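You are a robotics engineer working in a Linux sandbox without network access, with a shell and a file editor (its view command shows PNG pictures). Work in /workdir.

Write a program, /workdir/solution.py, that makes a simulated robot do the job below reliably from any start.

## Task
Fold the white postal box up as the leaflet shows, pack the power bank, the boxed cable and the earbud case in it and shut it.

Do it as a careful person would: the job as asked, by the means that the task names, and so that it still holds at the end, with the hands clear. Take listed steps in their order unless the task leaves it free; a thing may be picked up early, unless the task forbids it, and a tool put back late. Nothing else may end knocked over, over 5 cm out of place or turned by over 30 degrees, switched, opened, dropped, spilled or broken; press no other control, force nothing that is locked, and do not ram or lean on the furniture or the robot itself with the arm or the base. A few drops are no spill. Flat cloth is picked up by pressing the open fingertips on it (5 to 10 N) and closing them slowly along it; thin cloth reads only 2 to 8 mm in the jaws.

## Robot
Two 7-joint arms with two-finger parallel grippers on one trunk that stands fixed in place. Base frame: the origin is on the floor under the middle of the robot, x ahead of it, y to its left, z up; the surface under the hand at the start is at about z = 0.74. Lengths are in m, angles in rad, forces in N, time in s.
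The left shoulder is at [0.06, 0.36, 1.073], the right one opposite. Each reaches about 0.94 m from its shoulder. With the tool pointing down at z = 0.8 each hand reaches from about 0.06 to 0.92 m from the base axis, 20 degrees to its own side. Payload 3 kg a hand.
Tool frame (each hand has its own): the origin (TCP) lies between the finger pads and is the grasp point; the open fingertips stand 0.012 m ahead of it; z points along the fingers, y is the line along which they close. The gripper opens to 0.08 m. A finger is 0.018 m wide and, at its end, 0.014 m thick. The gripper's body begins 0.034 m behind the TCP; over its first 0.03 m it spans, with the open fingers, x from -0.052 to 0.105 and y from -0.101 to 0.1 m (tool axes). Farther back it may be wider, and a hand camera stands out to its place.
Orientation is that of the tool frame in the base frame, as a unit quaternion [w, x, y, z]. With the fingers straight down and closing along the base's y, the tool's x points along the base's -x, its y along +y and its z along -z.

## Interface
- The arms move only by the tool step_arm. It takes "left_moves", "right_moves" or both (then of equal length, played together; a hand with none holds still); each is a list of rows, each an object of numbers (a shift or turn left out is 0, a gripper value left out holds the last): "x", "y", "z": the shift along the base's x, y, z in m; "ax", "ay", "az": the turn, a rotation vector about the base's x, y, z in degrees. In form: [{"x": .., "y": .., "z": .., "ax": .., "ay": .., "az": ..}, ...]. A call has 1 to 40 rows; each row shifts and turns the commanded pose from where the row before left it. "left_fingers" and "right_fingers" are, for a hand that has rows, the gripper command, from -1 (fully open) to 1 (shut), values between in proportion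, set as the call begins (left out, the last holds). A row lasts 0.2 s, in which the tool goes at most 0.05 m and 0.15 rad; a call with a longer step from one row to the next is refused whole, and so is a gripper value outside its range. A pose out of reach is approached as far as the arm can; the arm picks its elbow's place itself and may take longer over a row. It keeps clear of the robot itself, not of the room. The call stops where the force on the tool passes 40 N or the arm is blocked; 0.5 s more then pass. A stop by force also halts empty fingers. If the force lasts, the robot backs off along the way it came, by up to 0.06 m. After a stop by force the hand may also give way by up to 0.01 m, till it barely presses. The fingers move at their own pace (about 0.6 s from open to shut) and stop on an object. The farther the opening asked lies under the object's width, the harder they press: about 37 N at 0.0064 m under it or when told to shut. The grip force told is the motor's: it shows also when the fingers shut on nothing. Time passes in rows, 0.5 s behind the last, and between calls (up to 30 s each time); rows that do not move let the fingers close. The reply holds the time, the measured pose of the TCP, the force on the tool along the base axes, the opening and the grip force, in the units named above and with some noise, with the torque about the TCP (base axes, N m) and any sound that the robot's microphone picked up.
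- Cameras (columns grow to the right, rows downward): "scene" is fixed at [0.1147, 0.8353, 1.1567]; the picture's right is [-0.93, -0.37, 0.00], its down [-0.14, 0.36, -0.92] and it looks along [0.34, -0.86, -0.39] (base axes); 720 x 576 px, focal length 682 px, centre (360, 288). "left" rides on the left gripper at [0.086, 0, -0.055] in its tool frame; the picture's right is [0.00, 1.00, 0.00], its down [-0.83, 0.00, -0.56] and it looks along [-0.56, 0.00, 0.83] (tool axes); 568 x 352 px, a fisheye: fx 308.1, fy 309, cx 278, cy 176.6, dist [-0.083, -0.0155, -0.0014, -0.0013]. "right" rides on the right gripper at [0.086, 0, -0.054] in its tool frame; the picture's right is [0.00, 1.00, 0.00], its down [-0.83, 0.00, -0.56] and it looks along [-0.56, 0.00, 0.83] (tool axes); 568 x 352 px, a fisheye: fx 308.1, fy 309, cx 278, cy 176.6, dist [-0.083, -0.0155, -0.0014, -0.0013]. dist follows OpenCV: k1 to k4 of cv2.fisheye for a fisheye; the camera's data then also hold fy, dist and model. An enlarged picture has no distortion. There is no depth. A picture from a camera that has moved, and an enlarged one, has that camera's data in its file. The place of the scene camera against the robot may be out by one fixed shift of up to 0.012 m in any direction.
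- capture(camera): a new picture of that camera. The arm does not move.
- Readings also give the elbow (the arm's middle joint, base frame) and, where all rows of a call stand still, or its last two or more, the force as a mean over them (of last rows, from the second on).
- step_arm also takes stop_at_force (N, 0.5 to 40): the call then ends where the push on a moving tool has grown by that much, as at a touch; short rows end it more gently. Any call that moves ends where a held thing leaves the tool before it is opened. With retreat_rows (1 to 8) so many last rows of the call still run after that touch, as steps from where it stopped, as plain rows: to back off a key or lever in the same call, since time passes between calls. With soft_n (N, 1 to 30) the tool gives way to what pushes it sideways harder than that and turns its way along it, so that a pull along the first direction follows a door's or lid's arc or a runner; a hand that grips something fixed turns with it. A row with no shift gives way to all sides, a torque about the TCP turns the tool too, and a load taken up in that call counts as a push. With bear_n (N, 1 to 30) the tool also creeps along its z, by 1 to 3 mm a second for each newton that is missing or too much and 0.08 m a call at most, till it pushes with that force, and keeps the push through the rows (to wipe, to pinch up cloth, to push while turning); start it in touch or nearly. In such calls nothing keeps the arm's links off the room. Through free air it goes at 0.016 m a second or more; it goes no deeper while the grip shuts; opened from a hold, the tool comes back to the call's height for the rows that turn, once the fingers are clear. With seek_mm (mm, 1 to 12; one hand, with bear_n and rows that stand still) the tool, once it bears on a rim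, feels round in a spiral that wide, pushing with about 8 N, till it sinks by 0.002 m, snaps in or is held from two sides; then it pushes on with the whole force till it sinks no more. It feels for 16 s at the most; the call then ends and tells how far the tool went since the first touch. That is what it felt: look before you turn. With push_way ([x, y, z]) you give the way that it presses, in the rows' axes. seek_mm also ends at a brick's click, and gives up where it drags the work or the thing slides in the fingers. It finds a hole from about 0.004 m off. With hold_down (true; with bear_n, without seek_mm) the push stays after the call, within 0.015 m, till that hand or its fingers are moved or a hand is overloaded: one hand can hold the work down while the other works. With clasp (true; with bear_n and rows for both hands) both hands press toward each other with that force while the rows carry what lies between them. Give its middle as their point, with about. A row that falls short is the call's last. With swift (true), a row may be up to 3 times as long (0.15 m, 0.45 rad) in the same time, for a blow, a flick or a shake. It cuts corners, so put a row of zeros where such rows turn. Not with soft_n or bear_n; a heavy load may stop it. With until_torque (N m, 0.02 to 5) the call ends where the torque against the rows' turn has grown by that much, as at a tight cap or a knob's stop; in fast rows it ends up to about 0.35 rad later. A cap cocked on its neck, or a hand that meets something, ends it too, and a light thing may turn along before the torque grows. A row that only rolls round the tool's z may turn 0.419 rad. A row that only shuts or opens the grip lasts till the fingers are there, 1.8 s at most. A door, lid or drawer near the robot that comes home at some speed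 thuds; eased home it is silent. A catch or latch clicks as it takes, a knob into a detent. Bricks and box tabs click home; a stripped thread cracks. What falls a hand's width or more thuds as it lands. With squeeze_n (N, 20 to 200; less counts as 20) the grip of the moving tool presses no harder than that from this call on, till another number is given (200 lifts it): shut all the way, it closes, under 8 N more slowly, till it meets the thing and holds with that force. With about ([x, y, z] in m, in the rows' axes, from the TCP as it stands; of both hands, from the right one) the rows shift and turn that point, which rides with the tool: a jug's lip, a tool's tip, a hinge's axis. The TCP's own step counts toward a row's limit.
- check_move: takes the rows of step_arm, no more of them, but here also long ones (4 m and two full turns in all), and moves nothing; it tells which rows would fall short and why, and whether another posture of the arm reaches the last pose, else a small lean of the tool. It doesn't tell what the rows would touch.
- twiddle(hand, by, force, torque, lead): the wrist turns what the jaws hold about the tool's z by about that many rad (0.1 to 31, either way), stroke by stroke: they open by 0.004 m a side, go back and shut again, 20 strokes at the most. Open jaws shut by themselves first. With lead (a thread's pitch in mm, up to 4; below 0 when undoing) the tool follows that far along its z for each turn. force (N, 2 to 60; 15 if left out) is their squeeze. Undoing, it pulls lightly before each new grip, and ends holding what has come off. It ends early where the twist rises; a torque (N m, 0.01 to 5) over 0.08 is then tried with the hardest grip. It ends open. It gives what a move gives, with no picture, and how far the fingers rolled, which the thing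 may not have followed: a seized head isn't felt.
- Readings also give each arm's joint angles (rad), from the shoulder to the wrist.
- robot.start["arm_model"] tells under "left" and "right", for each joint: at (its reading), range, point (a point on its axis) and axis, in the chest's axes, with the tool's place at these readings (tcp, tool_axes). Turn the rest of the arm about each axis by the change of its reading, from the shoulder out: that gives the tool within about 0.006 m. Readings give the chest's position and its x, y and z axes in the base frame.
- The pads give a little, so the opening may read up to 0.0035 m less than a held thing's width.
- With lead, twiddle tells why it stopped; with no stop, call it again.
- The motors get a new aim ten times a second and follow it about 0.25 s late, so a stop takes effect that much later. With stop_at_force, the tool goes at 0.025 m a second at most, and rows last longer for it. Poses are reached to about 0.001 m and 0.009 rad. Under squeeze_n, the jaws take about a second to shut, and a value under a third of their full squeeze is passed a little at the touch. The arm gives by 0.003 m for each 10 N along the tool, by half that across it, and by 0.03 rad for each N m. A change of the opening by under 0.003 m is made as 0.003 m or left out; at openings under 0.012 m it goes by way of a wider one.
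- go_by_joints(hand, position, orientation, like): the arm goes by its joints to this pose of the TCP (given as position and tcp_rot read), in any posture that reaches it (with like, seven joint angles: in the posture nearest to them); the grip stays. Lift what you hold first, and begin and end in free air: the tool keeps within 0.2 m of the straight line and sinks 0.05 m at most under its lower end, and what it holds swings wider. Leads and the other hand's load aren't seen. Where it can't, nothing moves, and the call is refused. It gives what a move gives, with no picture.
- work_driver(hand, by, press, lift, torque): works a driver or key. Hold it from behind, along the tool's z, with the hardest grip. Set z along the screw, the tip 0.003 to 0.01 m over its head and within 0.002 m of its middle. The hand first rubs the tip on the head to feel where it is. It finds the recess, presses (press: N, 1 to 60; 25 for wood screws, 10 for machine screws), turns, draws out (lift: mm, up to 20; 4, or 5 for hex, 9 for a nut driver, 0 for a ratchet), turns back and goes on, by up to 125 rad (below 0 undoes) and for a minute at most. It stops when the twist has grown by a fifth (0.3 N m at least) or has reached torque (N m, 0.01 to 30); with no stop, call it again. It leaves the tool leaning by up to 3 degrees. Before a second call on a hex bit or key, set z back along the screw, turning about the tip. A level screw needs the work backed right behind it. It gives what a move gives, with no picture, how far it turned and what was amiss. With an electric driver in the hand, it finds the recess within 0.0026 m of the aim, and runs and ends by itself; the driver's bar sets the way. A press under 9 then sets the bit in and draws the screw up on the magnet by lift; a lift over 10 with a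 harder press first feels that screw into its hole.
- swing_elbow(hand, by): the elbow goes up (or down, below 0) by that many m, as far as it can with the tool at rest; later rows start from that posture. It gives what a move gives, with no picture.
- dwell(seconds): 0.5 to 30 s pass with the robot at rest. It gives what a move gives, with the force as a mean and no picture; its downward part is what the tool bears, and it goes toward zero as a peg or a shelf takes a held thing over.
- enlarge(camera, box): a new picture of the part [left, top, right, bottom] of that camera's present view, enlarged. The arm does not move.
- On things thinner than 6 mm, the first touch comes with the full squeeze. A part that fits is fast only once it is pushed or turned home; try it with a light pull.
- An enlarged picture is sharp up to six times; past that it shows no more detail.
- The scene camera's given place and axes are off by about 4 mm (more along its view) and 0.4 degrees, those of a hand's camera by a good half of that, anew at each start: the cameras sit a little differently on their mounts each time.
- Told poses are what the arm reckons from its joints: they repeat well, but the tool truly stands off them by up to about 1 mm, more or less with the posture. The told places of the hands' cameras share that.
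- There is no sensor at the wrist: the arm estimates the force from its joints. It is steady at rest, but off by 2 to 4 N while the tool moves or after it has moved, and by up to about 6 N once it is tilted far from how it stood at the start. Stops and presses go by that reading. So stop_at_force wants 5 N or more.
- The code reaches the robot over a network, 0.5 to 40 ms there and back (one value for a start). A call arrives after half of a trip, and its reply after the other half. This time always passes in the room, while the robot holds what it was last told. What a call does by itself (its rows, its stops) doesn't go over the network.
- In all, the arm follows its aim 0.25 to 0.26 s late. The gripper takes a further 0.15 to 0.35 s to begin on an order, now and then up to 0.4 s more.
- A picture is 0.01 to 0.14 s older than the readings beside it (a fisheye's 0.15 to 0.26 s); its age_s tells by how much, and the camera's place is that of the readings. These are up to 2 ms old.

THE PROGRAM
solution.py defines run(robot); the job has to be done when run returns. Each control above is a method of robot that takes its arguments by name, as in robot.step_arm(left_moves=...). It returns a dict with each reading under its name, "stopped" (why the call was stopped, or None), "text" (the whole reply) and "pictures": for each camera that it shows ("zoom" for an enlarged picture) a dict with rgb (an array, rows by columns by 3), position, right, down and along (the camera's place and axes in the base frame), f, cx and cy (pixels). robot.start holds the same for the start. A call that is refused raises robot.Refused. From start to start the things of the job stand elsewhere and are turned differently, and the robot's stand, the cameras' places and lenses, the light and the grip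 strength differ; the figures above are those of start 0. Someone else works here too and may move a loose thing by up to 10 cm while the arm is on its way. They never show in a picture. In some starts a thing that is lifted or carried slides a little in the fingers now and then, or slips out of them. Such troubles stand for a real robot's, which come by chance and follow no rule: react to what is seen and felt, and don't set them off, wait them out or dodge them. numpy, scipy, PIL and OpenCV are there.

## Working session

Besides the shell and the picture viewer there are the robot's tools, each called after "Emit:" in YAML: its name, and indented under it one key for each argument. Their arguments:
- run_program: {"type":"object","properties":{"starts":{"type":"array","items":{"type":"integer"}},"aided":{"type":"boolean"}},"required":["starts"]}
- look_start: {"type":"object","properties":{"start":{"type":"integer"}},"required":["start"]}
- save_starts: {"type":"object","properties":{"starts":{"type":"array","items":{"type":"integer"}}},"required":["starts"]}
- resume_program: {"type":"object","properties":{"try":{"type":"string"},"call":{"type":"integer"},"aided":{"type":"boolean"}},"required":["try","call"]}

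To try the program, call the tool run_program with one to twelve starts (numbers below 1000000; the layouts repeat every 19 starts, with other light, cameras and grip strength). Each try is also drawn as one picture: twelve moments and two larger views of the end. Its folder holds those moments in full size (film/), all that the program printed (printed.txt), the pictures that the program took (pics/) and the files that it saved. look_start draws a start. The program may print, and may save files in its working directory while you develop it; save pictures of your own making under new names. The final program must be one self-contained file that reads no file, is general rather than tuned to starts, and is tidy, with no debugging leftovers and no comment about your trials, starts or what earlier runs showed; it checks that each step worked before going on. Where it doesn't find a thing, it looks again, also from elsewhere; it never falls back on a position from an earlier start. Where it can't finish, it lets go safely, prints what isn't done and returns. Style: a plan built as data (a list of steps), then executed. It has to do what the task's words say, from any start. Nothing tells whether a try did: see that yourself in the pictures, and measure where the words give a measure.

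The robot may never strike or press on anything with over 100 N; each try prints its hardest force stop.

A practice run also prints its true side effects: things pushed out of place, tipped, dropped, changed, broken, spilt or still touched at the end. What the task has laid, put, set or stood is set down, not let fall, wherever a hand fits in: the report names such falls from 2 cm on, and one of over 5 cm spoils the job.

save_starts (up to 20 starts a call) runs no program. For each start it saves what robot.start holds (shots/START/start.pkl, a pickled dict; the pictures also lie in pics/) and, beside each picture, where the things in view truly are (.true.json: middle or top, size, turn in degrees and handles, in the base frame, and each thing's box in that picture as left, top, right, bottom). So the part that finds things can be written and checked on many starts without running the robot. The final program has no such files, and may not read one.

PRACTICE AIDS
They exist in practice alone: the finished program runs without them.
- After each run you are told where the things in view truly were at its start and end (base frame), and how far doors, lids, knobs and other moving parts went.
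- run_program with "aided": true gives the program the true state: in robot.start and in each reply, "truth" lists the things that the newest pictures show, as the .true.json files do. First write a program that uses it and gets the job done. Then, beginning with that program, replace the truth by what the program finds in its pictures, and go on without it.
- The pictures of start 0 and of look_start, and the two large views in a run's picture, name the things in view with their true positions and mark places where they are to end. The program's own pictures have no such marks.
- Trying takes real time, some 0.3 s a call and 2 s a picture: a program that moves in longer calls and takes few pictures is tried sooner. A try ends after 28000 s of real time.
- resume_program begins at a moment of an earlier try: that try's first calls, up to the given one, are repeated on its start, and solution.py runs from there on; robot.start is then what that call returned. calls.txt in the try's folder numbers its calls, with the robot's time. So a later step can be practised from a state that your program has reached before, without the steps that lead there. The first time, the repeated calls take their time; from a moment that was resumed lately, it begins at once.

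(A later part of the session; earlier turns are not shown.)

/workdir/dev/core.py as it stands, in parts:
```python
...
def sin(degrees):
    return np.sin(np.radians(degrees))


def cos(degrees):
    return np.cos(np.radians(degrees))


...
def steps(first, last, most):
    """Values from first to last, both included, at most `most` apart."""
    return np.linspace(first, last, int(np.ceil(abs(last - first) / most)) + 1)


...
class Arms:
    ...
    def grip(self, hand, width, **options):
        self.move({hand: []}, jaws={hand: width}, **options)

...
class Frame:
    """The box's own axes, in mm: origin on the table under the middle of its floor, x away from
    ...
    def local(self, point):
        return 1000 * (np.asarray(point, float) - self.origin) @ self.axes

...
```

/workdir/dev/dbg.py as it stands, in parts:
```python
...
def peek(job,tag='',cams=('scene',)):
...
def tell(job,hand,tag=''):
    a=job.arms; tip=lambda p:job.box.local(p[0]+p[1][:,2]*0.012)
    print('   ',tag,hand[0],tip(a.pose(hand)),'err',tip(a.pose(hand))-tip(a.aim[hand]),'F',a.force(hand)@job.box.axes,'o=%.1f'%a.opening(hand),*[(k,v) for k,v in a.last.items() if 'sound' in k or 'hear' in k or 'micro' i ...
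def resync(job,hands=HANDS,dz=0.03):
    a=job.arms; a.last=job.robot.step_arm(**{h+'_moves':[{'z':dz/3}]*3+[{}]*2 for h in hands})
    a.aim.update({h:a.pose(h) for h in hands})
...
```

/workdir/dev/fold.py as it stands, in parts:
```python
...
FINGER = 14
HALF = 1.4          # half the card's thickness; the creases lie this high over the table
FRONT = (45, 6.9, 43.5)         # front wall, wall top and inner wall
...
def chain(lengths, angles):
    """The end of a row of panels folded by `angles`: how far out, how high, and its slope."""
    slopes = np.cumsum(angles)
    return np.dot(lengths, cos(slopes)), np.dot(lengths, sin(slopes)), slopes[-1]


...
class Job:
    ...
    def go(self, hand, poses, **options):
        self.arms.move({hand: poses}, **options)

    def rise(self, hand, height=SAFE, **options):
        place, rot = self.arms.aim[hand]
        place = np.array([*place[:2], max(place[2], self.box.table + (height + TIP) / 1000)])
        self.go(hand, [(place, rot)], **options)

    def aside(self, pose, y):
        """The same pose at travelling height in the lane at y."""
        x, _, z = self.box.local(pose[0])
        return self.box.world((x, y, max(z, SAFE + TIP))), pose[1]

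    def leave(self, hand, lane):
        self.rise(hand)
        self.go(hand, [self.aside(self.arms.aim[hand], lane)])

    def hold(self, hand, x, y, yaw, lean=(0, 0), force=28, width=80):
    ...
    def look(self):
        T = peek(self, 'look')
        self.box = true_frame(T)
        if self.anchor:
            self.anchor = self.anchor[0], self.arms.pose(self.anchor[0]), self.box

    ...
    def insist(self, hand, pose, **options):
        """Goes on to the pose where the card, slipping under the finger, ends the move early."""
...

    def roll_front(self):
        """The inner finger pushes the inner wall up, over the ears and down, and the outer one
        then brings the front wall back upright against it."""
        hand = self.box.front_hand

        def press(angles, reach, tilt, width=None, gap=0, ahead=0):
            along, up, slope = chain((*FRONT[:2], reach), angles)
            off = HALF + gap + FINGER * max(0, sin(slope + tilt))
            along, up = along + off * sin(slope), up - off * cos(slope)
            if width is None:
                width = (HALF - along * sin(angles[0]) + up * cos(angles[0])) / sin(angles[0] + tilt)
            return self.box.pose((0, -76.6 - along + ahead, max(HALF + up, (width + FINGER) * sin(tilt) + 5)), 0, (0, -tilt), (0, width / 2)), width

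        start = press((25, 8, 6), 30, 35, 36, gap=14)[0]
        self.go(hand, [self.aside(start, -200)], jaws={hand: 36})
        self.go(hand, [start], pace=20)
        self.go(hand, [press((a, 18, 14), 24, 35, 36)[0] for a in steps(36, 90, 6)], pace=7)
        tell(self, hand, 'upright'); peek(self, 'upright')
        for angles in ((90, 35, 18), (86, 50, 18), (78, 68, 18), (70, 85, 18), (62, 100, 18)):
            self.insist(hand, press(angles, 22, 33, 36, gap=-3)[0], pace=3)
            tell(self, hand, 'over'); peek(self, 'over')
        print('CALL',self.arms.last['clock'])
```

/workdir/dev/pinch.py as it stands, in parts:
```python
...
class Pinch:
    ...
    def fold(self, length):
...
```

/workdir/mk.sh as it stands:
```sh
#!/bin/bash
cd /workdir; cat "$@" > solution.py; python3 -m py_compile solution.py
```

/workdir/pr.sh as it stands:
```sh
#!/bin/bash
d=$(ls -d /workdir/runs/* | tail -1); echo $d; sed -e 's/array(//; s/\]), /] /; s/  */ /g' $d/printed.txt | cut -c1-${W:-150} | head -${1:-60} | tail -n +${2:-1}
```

```bash
cd /workdir && tail -2 runs/051_start5/calls.txt; cat > dev/e19.py <<'E'

def run(robot):
    j=Job(robot); b=j.box=Frame(0.450798126705512,0.04774905504575833,2.257); W,L=b.front_hand,b.lid_hand
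    def press(angles, reach, tilt, width=None, gap=0, ahead=0):
        along, up, slope = chain((*FRONT[:2], reach), angles)
        off = HALF + gap
        along, up = along + off * sin(slope), up - off * cos(slope)
        if width is None:
            width = (HALF - along * sin(angles[0]) + up * cos(angles[0])) / sin(angles[0] + tilt)
        return b.pose((0, -76.6 - along + ahead, HALF + up), 0, (0, -tilt), (0, width / 2)), width
    for angles, reach, tilt, ahead in (((78,92,18),24,28,1),((86,90,20),25,20,2),((91,90,24),26,14,3),((91,90,38),27,12,3),((91,90,52),28,10,3),((91,90,64),28,7,2),((91,90,76),28,3,2),((91,90,88),28,0,1)):
        pose,width=press(angles,reach,tilt,gap=-2,ahead=ahead)
        j.insist(W,pose,pace=3,spin=3,jaws={W:width})
        tell(j,W,'roll %.0f'%width); peek(j,'roll')
    j.arms.grip(W,0,rest=3); tell(j,W,'shut'); peek(j,'shut')
    j.arms.grip(W,40,rest=3); tell(j,W,'open')
    peek(j,'open',(W,'zoom'))
E
./mk.sh dev/core.py dev/dbg.py dev/fold.py dev/e19.py
```

```text
125 207.6 s step_arm
126 207.6 s capture
```

Emit:
resume_program:
  try: "051_start5"
  call: 125
  aided: true

```text
start 5: the program ran to its end; ended at 229 s after 27 calls; force stops 3, the hardest at 45 N; side effects: post box inner is still touched; post box back is still touched; picture: runs/052_start5/film.png
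truly, at the start (base frame, m): white postal box middle [0.451, 0.046, 0.741], turned 2.0 degrees; power bank middle [0.5, 0.49, 0.75], turned 94.0 degrees; white postal box inside top [0.451, 0.047, 0.743], turned 2.0 degrees; boxed cable middle [0.575, -0.237, 0.75], turned 54.0 degrees; earbud case middle [0.457, -0.36, 0.75], turned -166.0 degrees; white postal box right lid wing middle [0.558, 0.246, 0.741], turned to 0.0 degrees (shut 90.0, open 0.0); box leaflet middle [0.844, 0.251, 0.873], turned -95.0 degrees; white postal box inner wall middle [0.457, -0.105, 0.741], turned to 0.0 degrees (shut 90.0, open 0.0); white postal box right back ear middle [0.572, 0.149, 0.741], turned to 0.0 degrees (shut 90.0, open 0.0); white postal box wall top middle [0.456, -0.079, 0.741], turned to -0.0 degrees (shut 90.0, open 0.0); white postal box right front ear middle [0.579, -0.052, 0.741], turned to -0.0 degrees (shut 90.0, open 0.0); white postal box front wall middle [0.455, -0.054, 0.741], turned to -0.0 degrees (shut 90.0, open 0.0); white postal box lid middle [0.444, 0.239, 0.741], turned to 0.0 degrees (shut 90.0, open 0.0); white postal box lid flap middle [0.441, 0.328, 0.741], turned to 0.0 degrees (shut 90.0, open 0.0); white postal box back wall middle [0.448, 0.145, 0.741], turned to -0.0 degrees (shut 90.0, open 0.0); white postal box right side middle [0.575, 0.05, 0.741], turned to 0.0 degrees (shut 90.0, open 0.0)
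truly, at the end (base frame, m): white postal box middle [0.452, 0.044, 0.741], turned 2.0 degrees; power bank middle [0.5, 0.49, 0.75], turned 94.0 degrees; white postal box inside top [0.452, 0.046, 0.743], turned 2.0 degrees; boxed cable middle [0.575, -0.237, 0.75], turned 54.0 degrees; earbud case middle [0.457, -0.36, 0.75], turned -166.0 degrees; white postal box front wall middle [0.455, -0.033, 0.764], turned to 87.9 degrees (shut 90.0, open 0.0); white postal box inner wall middle [0.454, -0.014, 0.769], turned to 53.8 degrees (shut 90.0, open 0.0); white postal box wall top middle [0.455, -0.03, 0.787], turned to 91.4 degrees (shut 90.0, open 0.0); white postal box back wall middle [0.448, 0.143, 0.741], turned to -0.0 degrees (shut 90.0, open 0.0); white postal box left front ear middle [0.383, -0.032, 0.763], turned to 89.5 degrees (shut 90.0, open 0.0); white postal box right front ear middle [0.528, -0.026, 0.764], turned to 89.5 degrees (shut 90.0, open 0.0); white postal box right back ear middle [0.557, 0.146, 0.764], turned to -18.0 degrees (shut 90.0, open 0.0); white postal box left back ear middle [0.334, 0.134, 0.764], turned to -30.4 degrees (shut 90.0, open 0.0); white postal box lid middle [0.444, 0.237, 0.741], turned to 0.0 degrees (shut 90.0, open 0.0); white postal box left side middle [0.351, 0.04, 0.764], turned to 91.6 degrees (shut 90.0, open 0.0); white postal box right side middle [0.553, 0.048, 0.764], turned to 89.5 degrees (shut 90.0, open 0.0)
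truly, parts that move: white postal box right lid wing turns from 90 (shut) to 0 (open) degrees: 0 at the start, 0 to 0 on the way, 0 at the end; white postal box inner wall turns from 90 (shut) to 0 (open) degrees: 0 at the start, 0 to 66.3 on the way, 53.8 at the end; white postal box right back ear turns from 90 (shut) to 0 (open) degrees: 0 at the start, -18 to 0 on the way, -18 at the end; white postal box wall top turns from 90 (shut) to 0 (open) degrees: -0 at the start, -0 to 98.5 on the way, 91.4 at the end; white postal box right front ear turns from 90 (shut) to 0 (open) degrees: -0 at the start, -0 to 109.7 on the way, 89.5 at the end; white postal box front wall turns from 90 (shut) to 0 (open) degrees: -0 at the start, -0 to 91.9 on the way, 87.9 at the end; white postal box lid turns from 90 (shut) to 0 (open) degrees: 0 at the start, -0.1 to 0 on the way, 0 at the end; white postal box lid flap turns from 90 (shut) to 0 (open) degrees: 0 at the start, 0 to 0 on the way, 0 at the end
 the arm stopped: stopped in row 3 (right hand): the force on the tool passed its limit at 44 N (the readings are from after the stop); the commanded pose is now the measured one
    roll 33 r [  2.6 -62.4  38.8] err [ 2.6 -3.8  8. ] F [ -0.8 -14.1  24. ] o=32.0
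  ## roll t=213 (array([0.3, 2.2, 1. ]), 2.0, 0) wtop=89 iwall=19 fwall=86 rfear=103 lfear=96 rbear=-18 lbear=-30 rside=92 lside=92
    roll 30 r [  2.8 -61.9  38. ] err [ 2.8 -1.9 12.3] F [ -2.7 -12.5  34.9] o=31.3
  ## roll t=215 (array([0.3, 2.2, 1. ]), 2.0, 0) wtop=85 iwall=25 fwall=86 rfear=102 lfear=96 rbear=-18 lbear=-30 rside=92 lside=92
   !! the arm stopped: stopped in row 2 (right hand): the force on the tool passed its limit at 45 N (the readings are from after the stop); the commanded pose is now the measured one
   !! the arm stopped: stopped in row 6 (right hand): the held thing left the tool; the commanded pose is now the measured one
    roll 26 r [  2.9 -62.   29.8] err [2.9 0.1 8.5] F [ 0.8 -5.3 19.2] o=25.6
  ## roll t=219 (array([1.3, 3.2, 1. ]), 2.0, 0) wtop=98 iwall=32 fwall=90 rfear=90 lfear=93 rbear=-18 lbear=-30 lside=92 rside=90
   !! the arm stopped: stopped in row 2 (left hand): the force on the tool passed its limit at 40 N (the readings are from after the stop); the commanded pose is now the measured one
   !! the arm stopped: stopped in row 3 (right hand): the held thing left the tool; the commanded pose is now the measured one
    roll 20 r [  1.6 -66.6  22.4] err [ 1.6 -1.   3. ] F [ 3.  -3.3  8.1] o=20.9
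  ## roll t=223 (array([1.3, 2.2, 1. ]), 2.0, 0) iwall=57 fwall=88 wtop=98 rfear=90 lfear=90 rbear=-18 lbear=-30 rside=90 lside=92
    roll 15 r [  1.5 -68.4  22. ] err [1.5 0.1 3.6] F [-1.9 -5.3 10.2] o=17.6
  ## roll t=224 (array([1.2, 0.2, 1. ]), 2.0, 0) iwall=63 fwall=89 wtop=96 rfear=90 lfear=90 rbear=-18 lbear=-30 lside=92 rside=90
    roll 9 r [  1.5 -72.4  22. ] err [ 1.5 -0.1  3.7] F [ 0.5 -2.5  7.4] o=18.0
  ## roll t=225 (array([ 1.1, -2.8,  2. ]), 2.0, 0) iwall=64 fwall=89 wtop=95 rfear=90 lfear=90 rbear=-18 lbear=-30 lside=92 rside=90
    shut r [  1.7 -72.7  22.1] err [ 1.7 -0.3  3.8] F [-1.4 -4.3 12. ] o=17.6
  ## shut t=226 (array([ 1.1, -3.8,  1. ]), 2.0, 0) iwall=66 fwall=89 wtop=93 lfear=90 rfear=90 rbear=-18 lbear=-30 lside=92 rside=90
    open r [  1.2 -73.7  20.5] err [ 1.2 -1.3  2.2] F [ 0.2 -6.6  5.3] o=40.0
  ## open t=228 (array([ 1.1, -3.8,  1. ]), 2.0, 0) fwall=88 iwall=54 wtop=91 lfear=90 rfear=90 rbear=-18 lbear=-30 lside=92 rside=90
```

```bash
cd /workdir && ./pr.sh 12
```

```text
/workdir/runs/052_start5
 roll 32 r [ 1.3 -71.6 37.5] err [ 1.3 -3.1 2.3] F [ 0.4 -7.2 16.4] o=32.0
 ## roll t=209 ([0.2, 0.2, 1. ] 2.0, 0) wtop=91 iwall=17 fwall=81 rfear=104 lfear=104 rbear=-18 lbear=-30 rside=92 lside=92
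 roll 33 r [ 1.6 -67.5 38.4] err [ 1.6 -5.1 4.8] F [ -1.5 -14. 22.6] o=32.0
 ## roll t=210 ([0.2, 0.2, 1. ] 2.0, 0) wtop=90 iwall=18 fwall=82 rfear=104 lfear=104 rbear=-18 lbear=-30 rside=92 lside=92
 !! the arm stopped: stopped in row 3 (right hand): the force on the tool passed its limit at 44 N (the readings are from after the stop); the command
 roll 33 r [ 2.6 -62.4 38.8] err [ 2.6 -3.8 8. ] F [ -0.8 -14.1 24. ] o=32.0
 ## roll t=213 ([0.3, 2.2, 1. ] 2.0, 0) wtop=89 iwall=19 fwall=86 rfear=103 lfear=96 rbear=-18 lbear=-30 rside=92 lside=92
 roll 30 r [ 2.8 -61.9 38. ] err [ 2.8 -1.9 12.3] F [ -2.7 -12.5 34.9] o=31.3
 ## roll t=215 ([0.3, 2.2, 1. ] 2.0, 0) wtop=85 iwall=25 fwall=86 rfear=102 lfear=96 rbear=-18 lbear=-30 rside=92 lside=92
 !! the arm stopped: stopped in row 2 (right hand): the force on the tool passed its limit at 45 N (the readings are from after the stop); the command
 !! the arm stopped: stopped in row 6 (right hand): the held thing left the tool; the commanded pose is now the measured one
 roll 26 r [ 2.9 -62. 29.8] err [2.9 0.1 8.5] F [ 0.8 -5.3 19.2] o=25.6
```

```bash
cd /workdir && grep -n "19[0-2]\.[0-9] s" runs/051_start5/calls.txt; python3 - <<'E'
s=open('dev/fold.py').read()
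a=s.index("    def roll_front")
s=s[:a]+'''    def roll_front(self):
        """The inner finger pushes the front up and folds it over the ears while the outer one keeps it
        upright. The hand then slides down over the double wall and squeezes its tabs into their slots."""
        hand = self.box.front_hand

        def inner_tip(y, z, tilt, width):
            return self.box.pose((0, y, z), 0, (0, -tilt), (0, width / 2))

        def behind(angles, gap=0):
            along, up, slope = chain((*FRONT[:2], 24), angles)
            off = HALF + gap + FINGER * max(0, sin(slope + 35))
            return inner_tip(-76.6 - along - off * sin(slope), max(HALF + up - off * cos(slope), 34), 35, 36)

        start = behind((30, 8, 6), 14)
        self.go(hand, [self.aside(start, -200)], jaws={hand: 36})
        self.go(hand, [start], pace=20)
        self.go(hand, [behind((a, 18, 14)) for a in steps(36, 88, 6)], pace=7)
        tell(self, hand, 'upright'); peek(self, 'upright')
        for angles in ((89, 35, 18), (89, 54, 18)):
            self.insist(hand, behind(angles, -2), pace=3)
            tell(self, hand, 'over'); peek(self, 'over')
        for y, z, tilt, width in ((-47.5, 47, 30, 36), (-47.5, 36, 22, 33), (-48, 24, 14, 31), (-49, 12, 6, 30)):
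            self.insist(hand, inner_tip(y, z, tilt, width), pace=3, spin=3, jaws={hand: width})
            tell(self, hand, 'down'); peek(self, 'down')
        for width, tilt in ((24, 3), (18, 1), (12, 0), (0, 0)):
            self.insist(hand, inner_tip(-78 + max(width, 9.7), 13, tilt, max(width, 9.7)), pace=3, spin=3, jaws={hand: width})
            tell(self, hand, 'pinch'); peek(self, 'pinch')
        self.arms.grip(hand, 24, rest=3)
        tell(self, hand, 'open')
        self.rise(hand)
        peek(self, 'open', (hand, 'zoom'))
'''
open('dev/fold.py','w').write(s)
E
cat > dev/e20.py <<'E'

def run(robot):
    j=Job(robot); b=j.box=Frame(0.450798126705512,0.04774905504575833,2.257); W,L=b.front_hand,b.lid_hand
    resync(j,(L,),0.03)
    j.hold(L,0,68,-90,(0,4),force=26); j.look()
    j.roll_front()
E
./mk.sh dev/core.py dev/dbg.py dev/fold.py dev/e20.py
```

```text
110:110 190.7 s step_arm
111:111 191.7 s step_arm
112:112 191.7 s capture
```

Emit:
resume_program:
  try: "051_start5"
  call: 111
  aided: true

```text
start 5: the program crashed; ended at 224 s after 33 calls; force stops 2, the hardest at 40 N; side effects: post box front is still touched; post box inner is still touched; picture: runs/053_start5/film.png
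truly, at the start (base frame, m): white postal box middle [0.451, 0.046, 0.741], turned 2.0 degrees; power bank middle [0.5, 0.49, 0.75], turned 94.0 degrees; white postal box inside top [0.451, 0.047, 0.743], turned 2.0 degrees; boxed cable middle [0.575, -0.237, 0.75], turned 54.0 degrees; earbud case middle [0.457, -0.36, 0.75], turned -166.0 degrees; white postal box right lid wing middle [0.558, 0.246, 0.741], turned to 0.0 degrees (shut 90.0, open 0.0); box leaflet middle [0.844, 0.251, 0.873], turned -95.0 degrees; white postal box inner wall middle [0.457, -0.105, 0.741], turned to 0.0 degrees (shut 90.0, open 0.0); white postal box right back ear middle [0.572, 0.149, 0.741], turned to 0.0 degrees (shut 90.0, open 0.0); white postal box wall top middle [0.456, -0.079, 0.741], turned to -0.0 degrees (shut 90.0, open 0.0); white postal box right front ear middle [0.579, -0.052, 0.741], turned to -0.0 degrees (shut 90.0, open 0.0); white postal box front wall middle [0.455, -0.054, 0.741], turned to -0.0 degrees (shut 90.0, open 0.0); white postal box lid middle [0.444, 0.239, 0.741], turned to 0.0 degrees (shut 90.0, open 0.0); white postal box lid flap middle [0.441, 0.328, 0.741], turned to 0.0 degrees (shut 90.0, open 0.0); white postal box back wall middle [0.448, 0.145, 0.741], turned to -0.0 degrees (shut 90.0, open 0.0); white postal box right side middle [0.575, 0.05, 0.741], turned to 0.0 degrees (shut 90.0, open 0.0)
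truly, at the end (base frame, m): white postal box middle [0.451, 0.042, 0.742], turned 2.0 degrees; power bank middle [0.5, 0.49, 0.75], turned 94.0 degrees; white postal box inside top [0.451, 0.043, 0.743], turned 2.0 degrees; boxed cable middle [0.575, -0.237, 0.75], turned 54.0 degrees; earbud case middle [0.457, -0.36, 0.75], turned -166.0 degrees; white postal box inner wall middle [0.454, -0.02, 0.768], turned to 75.8 degrees (shut 90.0, open 0.0); white postal box front wall middle [0.454, -0.036, 0.764], turned to 87.6 degrees (shut 90.0, open 0.0); white postal box wall top middle [0.454, -0.033, 0.787], turned to 79.0 degrees (shut 90.0, open 0.0); white postal box back wall middle [0.447, 0.141, 0.742], turned to -0.0 degrees (shut 90.0, open 0.0); white postal box left front ear middle [0.382, -0.035, 0.763], turned to 89.6 degrees (shut 90.0, open 0.0); white postal box right front ear middle [0.528, -0.029, 0.765], turned to 89.4 degrees (shut 90.0, open 0.0); white postal box right back ear middle [0.557, 0.143, 0.764], turned to -18.0 degrees (shut 90.0, open 0.0); white postal box lid middle [0.444, 0.235, 0.741], turned to 0.0 degrees (shut 90.0, open 0.0); white postal box left back ear middle [0.334, 0.132, 0.764], turned to -30.4 degrees (shut 90.0, open 0.0); white postal box left side middle [0.351, 0.038, 0.764], turned to 91.7 degrees (shut 90.0, open 0.0); white postal box right side middle [0.553, 0.046, 0.764], turned to 89.0 degrees (shut 90.0, open 0.0)
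truly, parts that move: white postal box right lid wing turns from 90 (shut) to 0 (open) degrees: 0 at the start, 0 to 0 on the way, 0 at the end; white postal box inner wall turns from 90 (shut) to 0 (open) degrees: 0 at the start, 0 to 75.8 on the way, 75.8 at the end; white postal box right back ear turns from 90 (shut) to 0 (open) degrees: 0 at the start, -18 to 0 on the way, -18 at the end; white postal box wall top turns from 90 (shut) to 0 (open) degrees: -0 at the start, -0 to 98.5 on the way, 79 at the end; white postal box right front ear turns from 90 (shut) to 0 (open) degrees: -0 at the start, -0 to 114.3 on the way, 89.4 at the end; white postal box front wall turns from 90 (shut) to 0 (open) degrees: -0 at the start, -0 to 92.1 on the way, 87.6 at the end; white postal box lid turns from 90 (shut) to 0 (open) degrees: 0 at the start, -0.1 to 0 on the way, 0 at the end; white postal box lid flap turns from 90 (shut) to 0 (open) degrees: 0 at the start, 0 to 0 on the way, 0 at the end
ar=-30 rside=88 lside=88
   !! the arm stopped: stopped in row 3 (right hand): the force on the tool passed its limit at 40 N (the readings are from after the stop); the commanded pose is now the measured one
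    down r [  0.6 -61.8  20.8] err [0.6 1.2 0.5] F [1.5 0.3 5.5] o=31.0
  ## down t=215 (array([-0.1,  2.1,  1. ]), 3.0, 0) iwall=39 fwall=91 wtop=98 lfear=93 rfear=93 rbear=-18 lbear=-30 rside=90 lside=92
    down r [  1.9 -65.5  14.6] err [ 1.9 -1.6  4.1] F [ -2.7 -12.3  14.4] o=31.0
  ## down t=216 (array([1., 3., 1.]), 3.0, 0) fwall=91 iwall=54 wtop=98 lfear=92 rfear=92 rbear=-18 lbear=-30 rside=91 lside=92
    pinch r [  2.  -66.2  16.4] err [ 2.  -0.2  4. ] F [ -0.1 -11.3  12.1] o=25.2
  ## pinch t=217 (array([1., 3., 2.]), 3.0, 1) fwall=89 iwall=61 wtop=97 lfear=90 rfear=90 rbear=-18 lbear=-30 rside=91 lside=92
   !! the arm stopped: stopped in row 1 (left hand): the force on the tool passed its limit at 40 N (the readings are from after the stop) (hand on the other arm); the commanded pose is now the measured one
    pinch r [  1.5 -70.1  15.9] err [ 1.5 -1.1  3.1] F [-2.8 -6.6 17.5] o=20.5
  ## pinch t=219 (array([ 0.8, -1.9,  2. ]), 2.0, 0) iwall=63 fwall=89 wtop=96 rfear=90 lfear=90 rbear=-18 lbear=-30 rside=90 lside=92
    pinch r [  1.8 -72.2  15.9] err [ 1.8 -0.2  2.9] F [ 1.2 -3.5  5.9] o=19.1
  ## pinch t=220 (array([ 0.7, -3.9,  2. ]), 2.0, 0) iwall=73 fwall=90 wtop=88 lfear=90 rfear=90 rbear=-18 lbear=-30 lside=92 rside=89
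    pinch r [  1.3 -72.6  15.9] err [1.3 0.5 2.9] F [ 1.4 -0.8  6.2] o=19.1
  ## pinch t=221 (array([ 0.7, -3.9,  2. ]), 2.0, 0) iwall=74 fwall=90 wtop=87 lfear=90 rfear=90 rbear=-18 lbear=-30 lside=92 rside=89
Traceback (most recent call last):
  File "solution.py", line 405, in run
    j.roll_front()
    ~~~~~~~~~~~~^^
  File "solution.py", line 396, in roll_front
    self.arms.grip(hand, 24, rest=3)
    ~~~~~~~~~~~~~~^^^^^^^^^^^^^^^^^^
  File "solution.py", line 96, in grip
    self.move({hand: []}, jaws={hand: width}, **options)
    ~~~~~~~~~^^^^^^^^^^^^^^^^^^^^^^^^^^^^^^^^^^^^^^^^^^^
  File "solution.py", line 85, in move
    raise Failed("the arm stopped: %s" % trouble)
<run_path>.Failed: the arm stopped: row 1 (row 1: the arm can't take that pose from this posture; short by 0.0 m and 0.052 rad)
```

```bash
cd /workdir && ./pr.sh 14
```

```text
/workdir/runs/053_start5
 hold l [ 0.7 67.7 3.5] err [ 1.6 -2.2 9.4] F [-0.2 2.6 25.1] o=79.9
 ## look t=198 ([-0.8, 0.3, 1. ] 2.0, 0) iwall=8 wtop=9 fwall=37 rbear=-18 lbear=-30 rside=85 lside=87 rfear=95 lfear=96
 upright r [ 0.1 -85.6 67.3] err [ 0.1 -0.3 0.1] F [ 4. -2.3 0.3] o=35.6
 ## upright t=206 ([-0.1, 0.1, 6. ] 2.0, 4) wtop=14 iwall=11 bwall=4 fwall=91 lfear=96 rfear=95 rbear=-18 lbear=-30 rside=85 lside=87
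 over r [ 0.2 -71.4 58.1] err [ 0.2 -2. 1.4] F [ 0.6 -7.4 3.6] o=35.3
 ## over t=208 ([-0.1, 0.1, 5. ] 2.0, 3) wtop=34 iwall=18 bwall=3 fwall=92 rfear=113 lfear=128 rbear=-18 lbear=-30 rside=84 lside=86
 over r [ 0.3 -64.5 49.3] err [ 0.3 -0.8 1.8] F [ 1.2 -5. 4.2] o=35.6
 ## over t=209 ([-0.1, 0.1, 1. ] 2.0, 0) wtop=49 iwall=18 fwall=92 rfear=114 lfear=129 rbear=-18 lbear=-30 rside=84 lside=86
 down r [ 0.2 -62.7 41.7] err [0.2 0.4 3.7] F [-0.3 -4.8 9. ] o=36.0
 ## down t=210 ([-0.1, 0.1, 1. ] 2.0, 0) wtop=68 iwall=19 fwall=92 rfear=109 lfear=116 rbear=-18 lbear=-30 rside=85 lside=86
 down r [ 0.4 -62.5 40.4] err [ 0.4 0.3 10.6] F [-4. -6.1 25.8] o=33.5
 ## down t=212 ([-0.1, 0.1, 1. ] 2.0, 0) wtop=73 iwall=22 fwall=92 rfear=109 lfear=110 rbear=-18 lbear=-30 rside=88 lside=88
 !! the arm stopped: stopped in row 3 (right hand): the force on the tool passed its limit at 40 N (the readings are from after the stop); the command
 down r [ 0.6 -61.8 20.8] err [0.6 1.2 0.5] F [1.5 0.3 5.5] o=31.0
```

```bash
cd /workdir && grep -n "20[6-9]\.[0-9] s" runs/053_start5/calls.txt; python3 - <<'E'
s=open('dev/fold.py').read()
a=s.index("        self.go(hand, [behind((a, 18, 14)) for a in steps(36, 88, 6)], pace=7)")
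s=s[:a]+'''        self.go(hand, [behind((a, 18, 14)) for a in steps(36, 85, 6)], pace=7)
        self.insist(hand, behind((86, 38, 18), -1), pace=3)
        tell(self, hand, 'over'); peek(self, 'over')
        for y, z, tilt, width in ((-52.5, 55, 35, 36), (-52.5, 45, 30, 32), (-51.5, 33, 22, 30)):
            self.insist(hand, inner_tip(y, z, tilt, width), pace=3, spin=3, jaws={hand: width})
            tell(self, hand, 'down'); peek(self, 'down')
        self.leave(self.box.lid_hand, 190)
        print('CALL',self.arms.last['clock'])
        for y, z, tilt, width in ((-50, 22, 8, 29), (-49.5, 11, -10, 29)):
            self.insist(hand, inner_tip(y, z, tilt, width), pace=3, spin=3, jaws={hand: width})
            tell(self, hand, 'down'); peek(self, 'down')
        for width in (23, 17, 0):
            self.insist(hand, self.box.pose((0, -78 - 3, 15), 0, (0, 10), (0, -max(width, 13) / 2)), pace=3, spin=3, jaws={hand: width})
            tell(self, hand, 'pinch'); peek(self, 'pinch')
        self.insist(hand, self.box.pose((0, -73.2, 12), 0), pace=3, spin=3)
        tell(self, hand, 'level'); peek(self, 'level')
        self.arms.grip(hand, 24, rest=3)
        tell(self, hand, 'open')
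        self.rise(hand)
        peek(self, 'open', (hand, 'zoom'))
'''
open('dev/fold.py','w').write(s)
E
cat > dev/e20.py <<'E'

def run(robot):
    j=Job(robot); b=j.box=Frame(0.450798126705512,0.04774905504575833,2.257); W,L=b.front_hand,b.lid_hand
    resync(j,(L,),0.03)
    j.hold(L,0,68,-90,(0,4),force=26); j.look()
    j.roll_front()
E
./mk.sh dev/core.py dev/dbg.py dev/fold.py dev/e20.py
```

```text
122:122 207.5 s step_arm
123:123 207.5 s capture
124:124 208.9 s step_arm
125:125 208.9 s capture
```

Emit:
resume_program:
  try: "051_start5"
  call: 111
  aided: true

```text
start 5: the program ran to its end; ended at 230 s after 37 calls; force stops 1, the hardest at 48 N; side effects: post box front is still touched; post box inner is still touched; picture: runs/054_start5/film.png
truly, at the start (base frame, m): white postal box middle [0.451, 0.046, 0.741], turned 2.0 degrees; power bank middle [0.5, 0.49, 0.75], turned 94.0 degrees; white postal box inside top [0.451, 0.047, 0.743], turned 2.0 degrees; boxed cable middle [0.575, -0.237, 0.75], turned 54.0 degrees; earbud case middle [0.457, -0.36, 0.75], turned -166.0 degrees; white postal box right lid wing middle [0.558, 0.246, 0.741], turned to 0.0 degrees (shut 90.0, open 0.0); box leaflet middle [0.844, 0.251, 0.873], turned -95.0 degrees; white postal box inner wall middle [0.457, -0.105, 0.741], turned to 0.0 degrees (shut 90.0, open 0.0); white postal box right back ear middle [0.572, 0.149, 0.741], turned to 0.0 degrees (shut 90.0, open 0.0); white postal box wall top middle [0.456, -0.079, 0.741], turned to -0.0 degrees (shut 90.0, open 0.0); white postal box right front ear middle [0.579, -0.052, 0.741], turned to -0.0 degrees (shut 90.0, open 0.0); white postal box front wall middle [0.455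, -0.054, 0.741], turned to -0.0 degrees (shut 90.0, open 0.0); white postal box lid middle [0.444, 0.239, 0.741], turned to 0.0 degrees (shut 90.0, open 0.0); white postal box lid flap middle [0.441, 0.328, 0.741], turned to 0.0 degrees (shut 90.0, open 0.0); white postal box back wall middle [0.448, 0.145, 0.741], turned to -0.0 degrees (shut 90.0, open 0.0); white postal box right side middle [0.575, 0.05, 0.741], turned to 0.0 degrees (shut 90.0, open 0.0)
truly, at the end (base frame, m): white postal box middle [0.451, 0.036, 0.789], turned 2.0 degrees; power bank middle [0.5, 0.49, 0.75], turned 94.0 degrees; white postal box inside top [0.451, 0.038, 0.79], turned 2.0 degrees; boxed cable middle [0.575, -0.237, 0.75], turned 54.0 degrees; earbud case middle [0.457, -0.36, 0.75], turned -166.0 degrees; white postal box inner wall middle [0.453, -0.02, 0.828], turned to 83.7 degrees (shut 90.0, open 0.0); white postal box front wall middle [0.454, -0.036, 0.826], turned to 87.3 degrees (shut 90.0, open 0.0); white postal box wall top middle [0.454, -0.029, 0.849], turned to 70.7 degrees (shut 90.0, open 0.0); white postal box left front ear middle [0.382, -0.035, 0.824], turned to 89.6 degrees (shut 90.0, open 0.0); white postal box right front ear middle [0.527, -0.029, 0.826], turned to 89.4 degrees (shut 90.0, open 0.0); white postal box lid middle [0.443, 0.226, 0.757], turned to 1.3 degrees (shut 90.0, open 0.0); white postal box lid flap middle [0.439, 0.315, 0.744], turned to 0.0 degrees (shut 90.0, open 0.0); white postal box back wall middle [0.447, 0.133, 0.771], turned to 1.4 degrees (shut 90.0, open 0.0); white postal box left side middle [0.35, 0.036, 0.811], turned to 91.6 degrees (shut 90.0, open 0.0); white postal box right side middle [0.553, 0.045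, 0.811], turned to 88.9 degrees (shut 90.0, open 0.0); white postal box right lid wing middle [0.557, 0.234, 0.756], turned to 0.0 degrees (shut 90.0, open 0.0)
truly, parts that move: white postal box right lid wing turns from 90 (shut) to 0 (open) degrees: 0 at the start, 0 to 0 on the way, 0 at the end; white postal box inner wall turns from 90 (shut) to 0 (open) degrees: 0 at the start, 0 to 110.1 on the way, 83.7 at the end; white postal box right back ear turns from 90 (shut) to 0 (open) degrees: 0 at the start, -18 to 0 on the way, -18 at the end; white postal box wall top turns from 90 (shut) to 0 (open) degrees: -0 at the start, -0 to 98.6 on the way, 70.7 at the end; white postal box right front ear turns from 90 (shut) to 0 (open) degrees: -0 at the start, -0 to 116.4 on the way, 89.4 at the end; white postal box front wall turns from 90 (shut) to 0 (open) degrees: -0 at the start, -0 to 92.2 on the way, 87.3 at the end; white postal box lid turns from 90 (shut) to 0 (open) degrees: 0 at the start, -0.1 to 1.3 on the way, 1.3 at the end; white postal box lid flap turns from 90 (shut) to 0 (open) degrees: 0 at the start, 0 to 0 on the way, 0 at the end
array([-0.8,  0.3,  1. ]), 2.0, 0) iwall=8 wtop=9 fwall=37 rbear=-18 lbear=-30 rside=85 lside=87 rfear=95 lfear=96
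    over r [ -0.1 -74.5  57.9] err [-0.1 -2.1  0.5] F [-0.4 -9.8  2.7] o=35.3
  ## over t=207 (array([-0.1,  0.1,  6. ]), 2.0, 3) wtop=31 iwall=19 bwall=3 fwall=92 rfear=109 lfear=123 rbear=-18 lbear=-30 rside=84 lside=86
    down r [  0.5 -68.6  47. ] err [ 0.5 -1.4  2.3] F [-0.  -5.2  4.5] o=35.6
  ## down t=209 (array([-0.1,  0.1,  1. ]), 2.0, 0) wtop=51 iwall=18 fwall=92 rfear=116 lfear=132 rbear=-18 lbear=-30 rside=84 lside=86
    down r [  0.4 -66.2  42.5] err [0.4 0.2 5.5] F [-1.9 -3.4 13.2] o=32.4
  ## down t=210 (array([-0.1,  0.1,  1. ]), 2.0, 0) wtop=66 iwall=21 fwall=92 rfear=106 lfear=113 rbear=-18 lbear=-30 rside=85 lside=86
    down r [  0.6 -65.5  39.8] err [ 0.6 -0.1 12.4] F [-4.9 -9.  32.7] o=29.5
  ## down t=212 (array([-0.1,  0.1,  1. ]), 2.0, 0) wtop=77 iwall=23 fwall=91 rfear=105 lfear=108 rbear=-18 lbear=-30 rside=89 lside=90
CALL 214.7
   !! the arm stopped: stopped in row 4 (right hand): the force on the tool passed its limit at 48 N (the readings are from after the stop); the commanded pose is now the measured one
    down r [  0.4 -63.2  21. ] err [0.4 1.1 1. ] F [0.7 0.1 4.4] o=29.5
  ## down t=218 (array([0.9, 1. , 1. ]), 2.0, 0) iwall=42 fwall=91 wtop=99 lfear=93 rfear=93 lside=92 rside=91
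    down r [  0.5 -64.8  14.4] err [ 0.5 -1.   0.9] F [ 1.3 -1.2  4.9] o=29.2
  ## down t=220 (array([0.9, 2. , 1. ]), 2.0, 0) iwall=56 fwall=91 wtop=98 lfear=92 rfear=92 lside=92 rside=91
    pinch r [  0.  -68.5  14.8] err [0.  1.2 1.8] F [0.3 1.7 4.7] o=24.5
  ## pinch t=222 (array([0.9, 0. , 1. ]), 2.0, 0) iwall=74 fwall=90 wtop=86 lfear=93 rfear=92 lside=92 rside=89
    pinch r [ -0.1 -71.9  15.4] err [-0.1  0.8  1.9] F [0.1 0.9 6.1] o=19.4
  ## pinch t=223 (array([ 0.8, -0.9,  1. ]), 2.0, 0) iwall=93 fwall=91 wtop=74 lfear=92 rfear=92 lside=92 rside=89
    pinch r [  0.1 -74.   15.1] err [0.1 0.6 1.3] F [-1.1 -0.7  7.6] o=11.2
  ## pinch t=225 (array([0.9, 1. , 2. ]), 2.0, 0) iwall=109 fwall=90 wtop=71 lfear=90 rfear=90 lside=92 rside=89
    level r [  0.1 -72.7  14.5] err [0.1 0.5 2.5] F [1.4 1.1 9.8] o=9.4
  ## level t=226 (array([0.9, 1. , 2. ]), 2.0, 0) iwall=110 fwall=90 wtop=70 lfear=90 rfear=90 lside=92 rside=89
    open r [  0.1 -72.3  15. ] err [0.1 0.9 3. ] F [ 0.4  1.6 -0.2] o=24.5
  ## open t=230 (array([  0.4, -11.9,  49. ]), 2.0, 11) iwall=84 fwall=87 wtop=71 lfear=90 rfear=89 lid=1 bwall=1 lside=92 rside=89
```

```bash
cd /workdir && ./pr.sh 14
```

```text
/workdir/runs/054_start5
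 hold l [ 0.7 67.7 3.5] err [ 1.6 -2.2 9.4] F [-0.2 2.6 25.1] o=79.9
 ## look t=198 ([-0.8, 0.3, 1. ] 2.0, 0) iwall=8 wtop=9 fwall=37 rbear=-18 lbear=-30 rside=85 lside=87 rfear=95 lfear=96
 over r [ -0.1 -74.5 57.9] err [-0.1 -2.1 0.5] F [-0.4 -9.8 2.7] o=35.3
 ## over t=207 ([-0.1, 0.1, 6. ] 2.0, 3) wtop=31 iwall=19 bwall=3 fwall=92 rfear=109 lfear=123 rbear=-18 lbear=-30 rside=84 lside=86
 down r [ 0.5 -68.6 47. ] err [ 0.5 -1.4 2.3] F [-0. -5.2 4.5] o=35.6
 ## down t=209 ([-0.1, 0.1, 1. ] 2.0, 0) wtop=51 iwall=18 fwall=92 rfear=116 lfear=132 rbear=-18 lbear=-30 rside=84 lside=86
 down r [ 0.4 -66.2 42.5] err [0.4 0.2 5.5] F [-1.9 -3.4 13.2] o=32.4
 ## down t=210 ([-0.1, 0.1, 1. ] 2.0, 0) wtop=66 iwall=21 fwall=92 rfear=106 lfear=113 rbear=-18 lbear=-30 rside=85 lside=86
 down r [ 0.6 -65.5 39.8] err [ 0.6 -0.1 12.4] F [-4.9 -9. 32.7] o=29.5
 ## down t=212 ([-0.1, 0.1, 1. ] 2.0, 0) wtop=77 iwall=23 fwall=91 rfear=105 lfear=108 rbear=-18 lbear=-30 rside=89 lside=90
CALL 214.7
 !! the arm stopped: stopped in row 4 (right hand): the force on the tool passed its limit at 48 N (the readings are from after the stop); the command
 down r [ 0.4 -63.2 21. ] err [0.4 1.1 1. ] F [0.7 0.1 4.4] o=29.5
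 ## down t=218 ([0.9, 1. , 1. ] 2.0, 0) iwall=42 fwall=91 wtop=99 lfear=93 rfear=93 lside=92 rside=91
```

```bash
cd /workdir && tail -9 runs/054_start5/calls.txt; cat > dev/e21.py <<'E'

def run(robot):
    j=Job(robot); b=j.box=Frame(0.4516,0.0488,2.257); W,L=b.front_hand,b.lid_hand
    j.arms.grip(W,0,rest=3,squeeze_n=20); tell(j,W,'soft'); peek(j)
    y=b.local(j.arms.pose(W)[0])[1]
    for z in (11,8,5,2,-1,-4):
        try: j.go(W,[b.pose((0,y,z),0)],pace=2)
        except Failed as e: print(e)
        tell(j,W,'z%d'%z); peek(j); print([ (k,v) for k,v in j.arms.last.items() if k not in robot.start and k not in('text','pictures','truth')])
    print(j.arms.last['text'][-300:])
    j.arms.grip(W,40,rest=3,squeeze_n=200); tell(j,W,'open'); peek(j)
E
./mk.sh dev/core.py dev/dbg.py dev/fold.py dev/e21.py
```

```text
140 224.6 s step_arm
141 224.7 s capture
142 226.0 s step_arm
143 226.1 s capture
144 228.2 s step_arm
145 229.7 s step_arm
146 229.7 s capture
147 229.8 s capture
148 229.8 s enlarge
```

Emit:
resume_program:
  try: "054_start5"
  call: 142
  aided: true

```text
start 5: the program ran to its end; ended at 236 s after 16 calls; force stops 1, the hardest at 48 N; side effects: none; picture: runs/055_start5/film.png
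truly, at the start (base frame, m): white postal box middle [0.451, 0.046, 0.741], turned 2.0 degrees; power bank middle [0.5, 0.49, 0.75], turned 94.0 degrees; white postal box inside top [0.451, 0.047, 0.743], turned 2.0 degrees; boxed cable middle [0.575, -0.237, 0.75], turned 54.0 degrees; earbud case middle [0.457, -0.36, 0.75], turned -166.0 degrees; white postal box right lid wing middle [0.558, 0.246, 0.741], turned to 0.0 degrees (shut 90.0, open 0.0); box leaflet middle [0.844, 0.251, 0.873], turned -95.0 degrees; white postal box inner wall middle [0.457, -0.105, 0.741], turned to 0.0 degrees (shut 90.0, open 0.0); white postal box right back ear middle [0.572, 0.149, 0.741], turned to 0.0 degrees (shut 90.0, open 0.0); white postal box wall top middle [0.456, -0.079, 0.741], turned to -0.0 degrees (shut 90.0, open 0.0); white postal box right front ear middle [0.579, -0.052, 0.741], turned to -0.0 degrees (shut 90.0, open 0.0); white postal box front wall middle [0.455, -0.054, 0.741], turned to -0.0 degrees (shut 90.0, open 0.0); white postal box lid middle [0.444, 0.239, 0.741], turned to 0.0 degrees (shut 90.0, open 0.0); white postal box lid flap middle [0.441, 0.328, 0.741], turned to 0.0 degrees (shut 90.0, open 0.0); white postal box back wall middle [0.448, 0.145, 0.741], turned to -0.0 degrees (shut 90.0, open 0.0); white postal box right side middle [0.575, 0.05, 0.741], turned to 0.0 degrees (shut 90.0, open 0.0)
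truly, at the end (base frame, m): white postal box middle [0.452, 0.05, 0.741], turned 2.0 degrees; power bank middle [0.5, 0.49, 0.75], turned 94.0 degrees; white postal box inside top [0.452, 0.052, 0.743], turned 2.0 degrees; boxed cable middle [0.575, -0.237, 0.75], turned 54.0 degrees; white postal box front wall middle [0.455, -0.027, 0.764], turned to 89.4 degrees (shut 90.0, open 0.0); white postal box inner wall middle [0.454, -0.02, 0.765], turned to 97.3 degrees (shut 90.0, open 0.0); white postal box wall top middle [0.455, -0.024, 0.787], turned to 81.7 degrees (shut 90.0, open 0.0); white postal box left front ear middle [0.382, -0.026, 0.763], turned to 89.6 degrees (shut 90.0, open 0.0); white postal box right front ear middle [0.528, -0.021, 0.765], turned to 89.6 degrees (shut 90.0, open 0.0); white postal box lid middle [0.444, 0.243, 0.742], turned to -0.0 degrees (shut 90.0, open 0.0); white postal box left side middle [0.351, 0.046, 0.764], turned to 91.6 degrees (shut 90.0, open 0.0); white postal box right side middle [0.553, 0.054, 0.764], turned to 88.9 degrees (shut 90.0, open 0.0); white postal box back wall middle [0.448, 0.149, 0.742], turned to 0.0 degrees (shut 90.0, open 0.0); white postal box lid flap middle [0.44, 0.333, 0.741], turned to 0.0 degrees (shut 90.0, open 0.0); white postal box left lid wing middle [0.33, 0.241, 0.742], turned to 0.0 degrees (shut 90.0, open 0.0); white postal box right lid wing middle [0.558, 0.25, 0.742], turned to 0.0 degrees (shut 90.0, open 0.0)
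truly, parts that move: white postal box right lid wing turns from 90 (shut) to 0 (open) degrees: 0 at the start, 0 to 0 on the way, 0 at the end; white postal box inner wall turns from 90 (shut) to 0 (open) degrees: 0 at the start, 0 to 110.1 on the way, 97.3 at the end; white postal box right back ear turns from 90 (shut) to 0 (open) degrees: 0 at the start, -18 to 0 on the way, -18 at the end; white postal box wall top turns from 90 (shut) to 0 (open) degrees: -0 at the start, -0 to 98.6 on the way, 81.7 at the end; white postal box right front ear turns from 90 (shut) to 0 (open) degrees: -0 at the start, -0 to 116.4 on the way, 89.6 at the end; white postal box front wall turns from 90 (shut) to 0 (open) degrees: -0 at the start, -0 to 92.2 on the way, 89.4 at the end; white postal box lid turns from 90 (shut) to 0 (open) degrees: 0 at the start, -0.1 to 0.1 on the way, -0 at the end; white postal box lid flap turns from 90 (shut) to 0 (open) degrees: 0 at the start, 0 to 0 on the way, 0 at the end
    soft r [ -1.6 -73.7  14.4] err [-0.  0. -0.] F [-0.2  2.1  8.5] o=9.4
  ##  t=227 (array([-0.6,  0.2,  2. ]), 2.0, 0) iwall=110 fwall=90 wtop=70 lfear=90 rfear=90 lside=92 rside=89
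    z11 r [ -1.5 -73.7  14.2] err [-1.5  0.   3.2] F [-4.  -0.6 15.4] o=9.4
  ##  t=228 (array([-0.6,  0.2,  2. ]), 2.0, 0) iwall=108 fwall=90 wtop=72 lfear=90 rfear=90 lside=92 rside=89
[]
    z8 r [ -1.  -73.4  13.1] err [-1.   0.3  5.1] F [-7.2 -2.  20.7] o=9.4 ('heard', 'click, click')
  ##  t=229 (array([-0.6,  0.2,  2. ]), 2.0, 0) iwall=100 fwall=90 wtop=81 lfear=90 rfear=90 lside=92 rside=89
[('heard', 'click, click')]
    z5 r [  0.2 -73.3   7.6] err [0.2 0.4 2.6] F [-3.1 -1.5 19.7] o=9.4
  ##  t=230 (array([0.4, 0.2, 2. ]), 2.0, 0) fwall=90 iwall=99 wtop=81 lfear=90 rfear=90 lside=92 rside=89
[]
    z2 r [  0.3 -73.3   7.4] err [0.3 0.4 5.4] F [-3.2 -1.1 24.1] o=9.4
  ##  t=231 (array([0.4, 0.2, 2. ]), 2.0, 0) fwall=90 iwall=99 wtop=81 lfear=90 rfear=90 lside=92 rside=89
[]
    z-1 r [  0.5 -73.5   3.4] err [0.5 0.2 4.4] F [-3.9 -1.1 20.9] o=9.4
  ##  t=232 (array([0.4, 0.2, 2. ]), 2.0, 0) fwall=90 iwall=98 wtop=82 lfear=90 rfear=90 lside=92 rside=89
[]
    z-4 r [  0.5 -73.5   3.2] err [0.5 0.2 7.2] F [-5.7 -1.8 27. ] o=9.4
  ##  t=233 (array([0.4, 0.2, 2. ]), 2.0, 0) fwall=90 iwall=98 wtop=82 lfear=90 rfear=90 lside=92 rside=89
[]
-0.093, 0.731, 0.696, 2.211, -0.97, 0.539, 1.323]
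right_elbow: [0.3222, -0.3309, 1.2659]
right joints allow a turn about the tool's z of: [2.094, -5.061]
chest position: [-0.0004, 0.0, 1.0729]
chest axes: [[1.0, 0.0, 0.0005], [0.0, 1.0, 0.0], [-0.0005, 0.0, 1.0]]
stops so far: 1, the hardest at 48 N
    open r [  0.5 -73.4   3.2] err [0.5 0.3 7.2] F [-0.9 -0.8 -1.4] o=40.3
  ##  t=236 (array([0.4, 1.2, 1. ]), 2.0, 0) fwall=89 iwall=97 wtop=82 lfear=90 rfear=90 lside=92 rside=89
```

```bash
cd /workdir && ls pics runs/002_start2/pics runs/003_start15/pics | head -80
```

```text
pics:
all_scene.png
lay.png
leaf.png
t.png

runs/002_start2/pics:
000_left.json
000_left.png
000_right.json
000_right.png
000_scene.json
000_scene.png
001_zoom.json
001_zoom.png
002_zoom.json
002_zoom.png
003_zoom.json
003_zoom.png
004_zoom.json
004_zoom.png
005_zoom.json
005_zoom.png
006_zoom.json
006_zoom.png
007_zoom.json
007_zoom.png
008_zoom.json
008_zoom.png

runs/003_start15/pics:
000_left.json
000_left.png
000_right.json
000_right.png
000_scene.json
000_scene.png
003_left.json
003_left.png
004_zoom.json
004_zoom.png
005_zoom.json
005_zoom.png
006_zoom.json
006_zoom.png
007_zoom.json
007_zoom.png
008_zoom.json
008_zoom.png
012_right.json
012_right.png
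013_zoom.json
013_zoom.png
014_zoom.json
014_zoom.png
015_zoom.json
015_zoom.png
016_zoom.json
016_zoom.png
017_zoom.json
017_zoom.png
021_zoom.json
021_zoom.png
022_zoom.json
022_zoom.png
025_zoom.json
025_zoom.png
026_zoom.json
026_zoom.png
027_zoom.json
027_zoom.png
028_zoom.json
028_zoom.png
```

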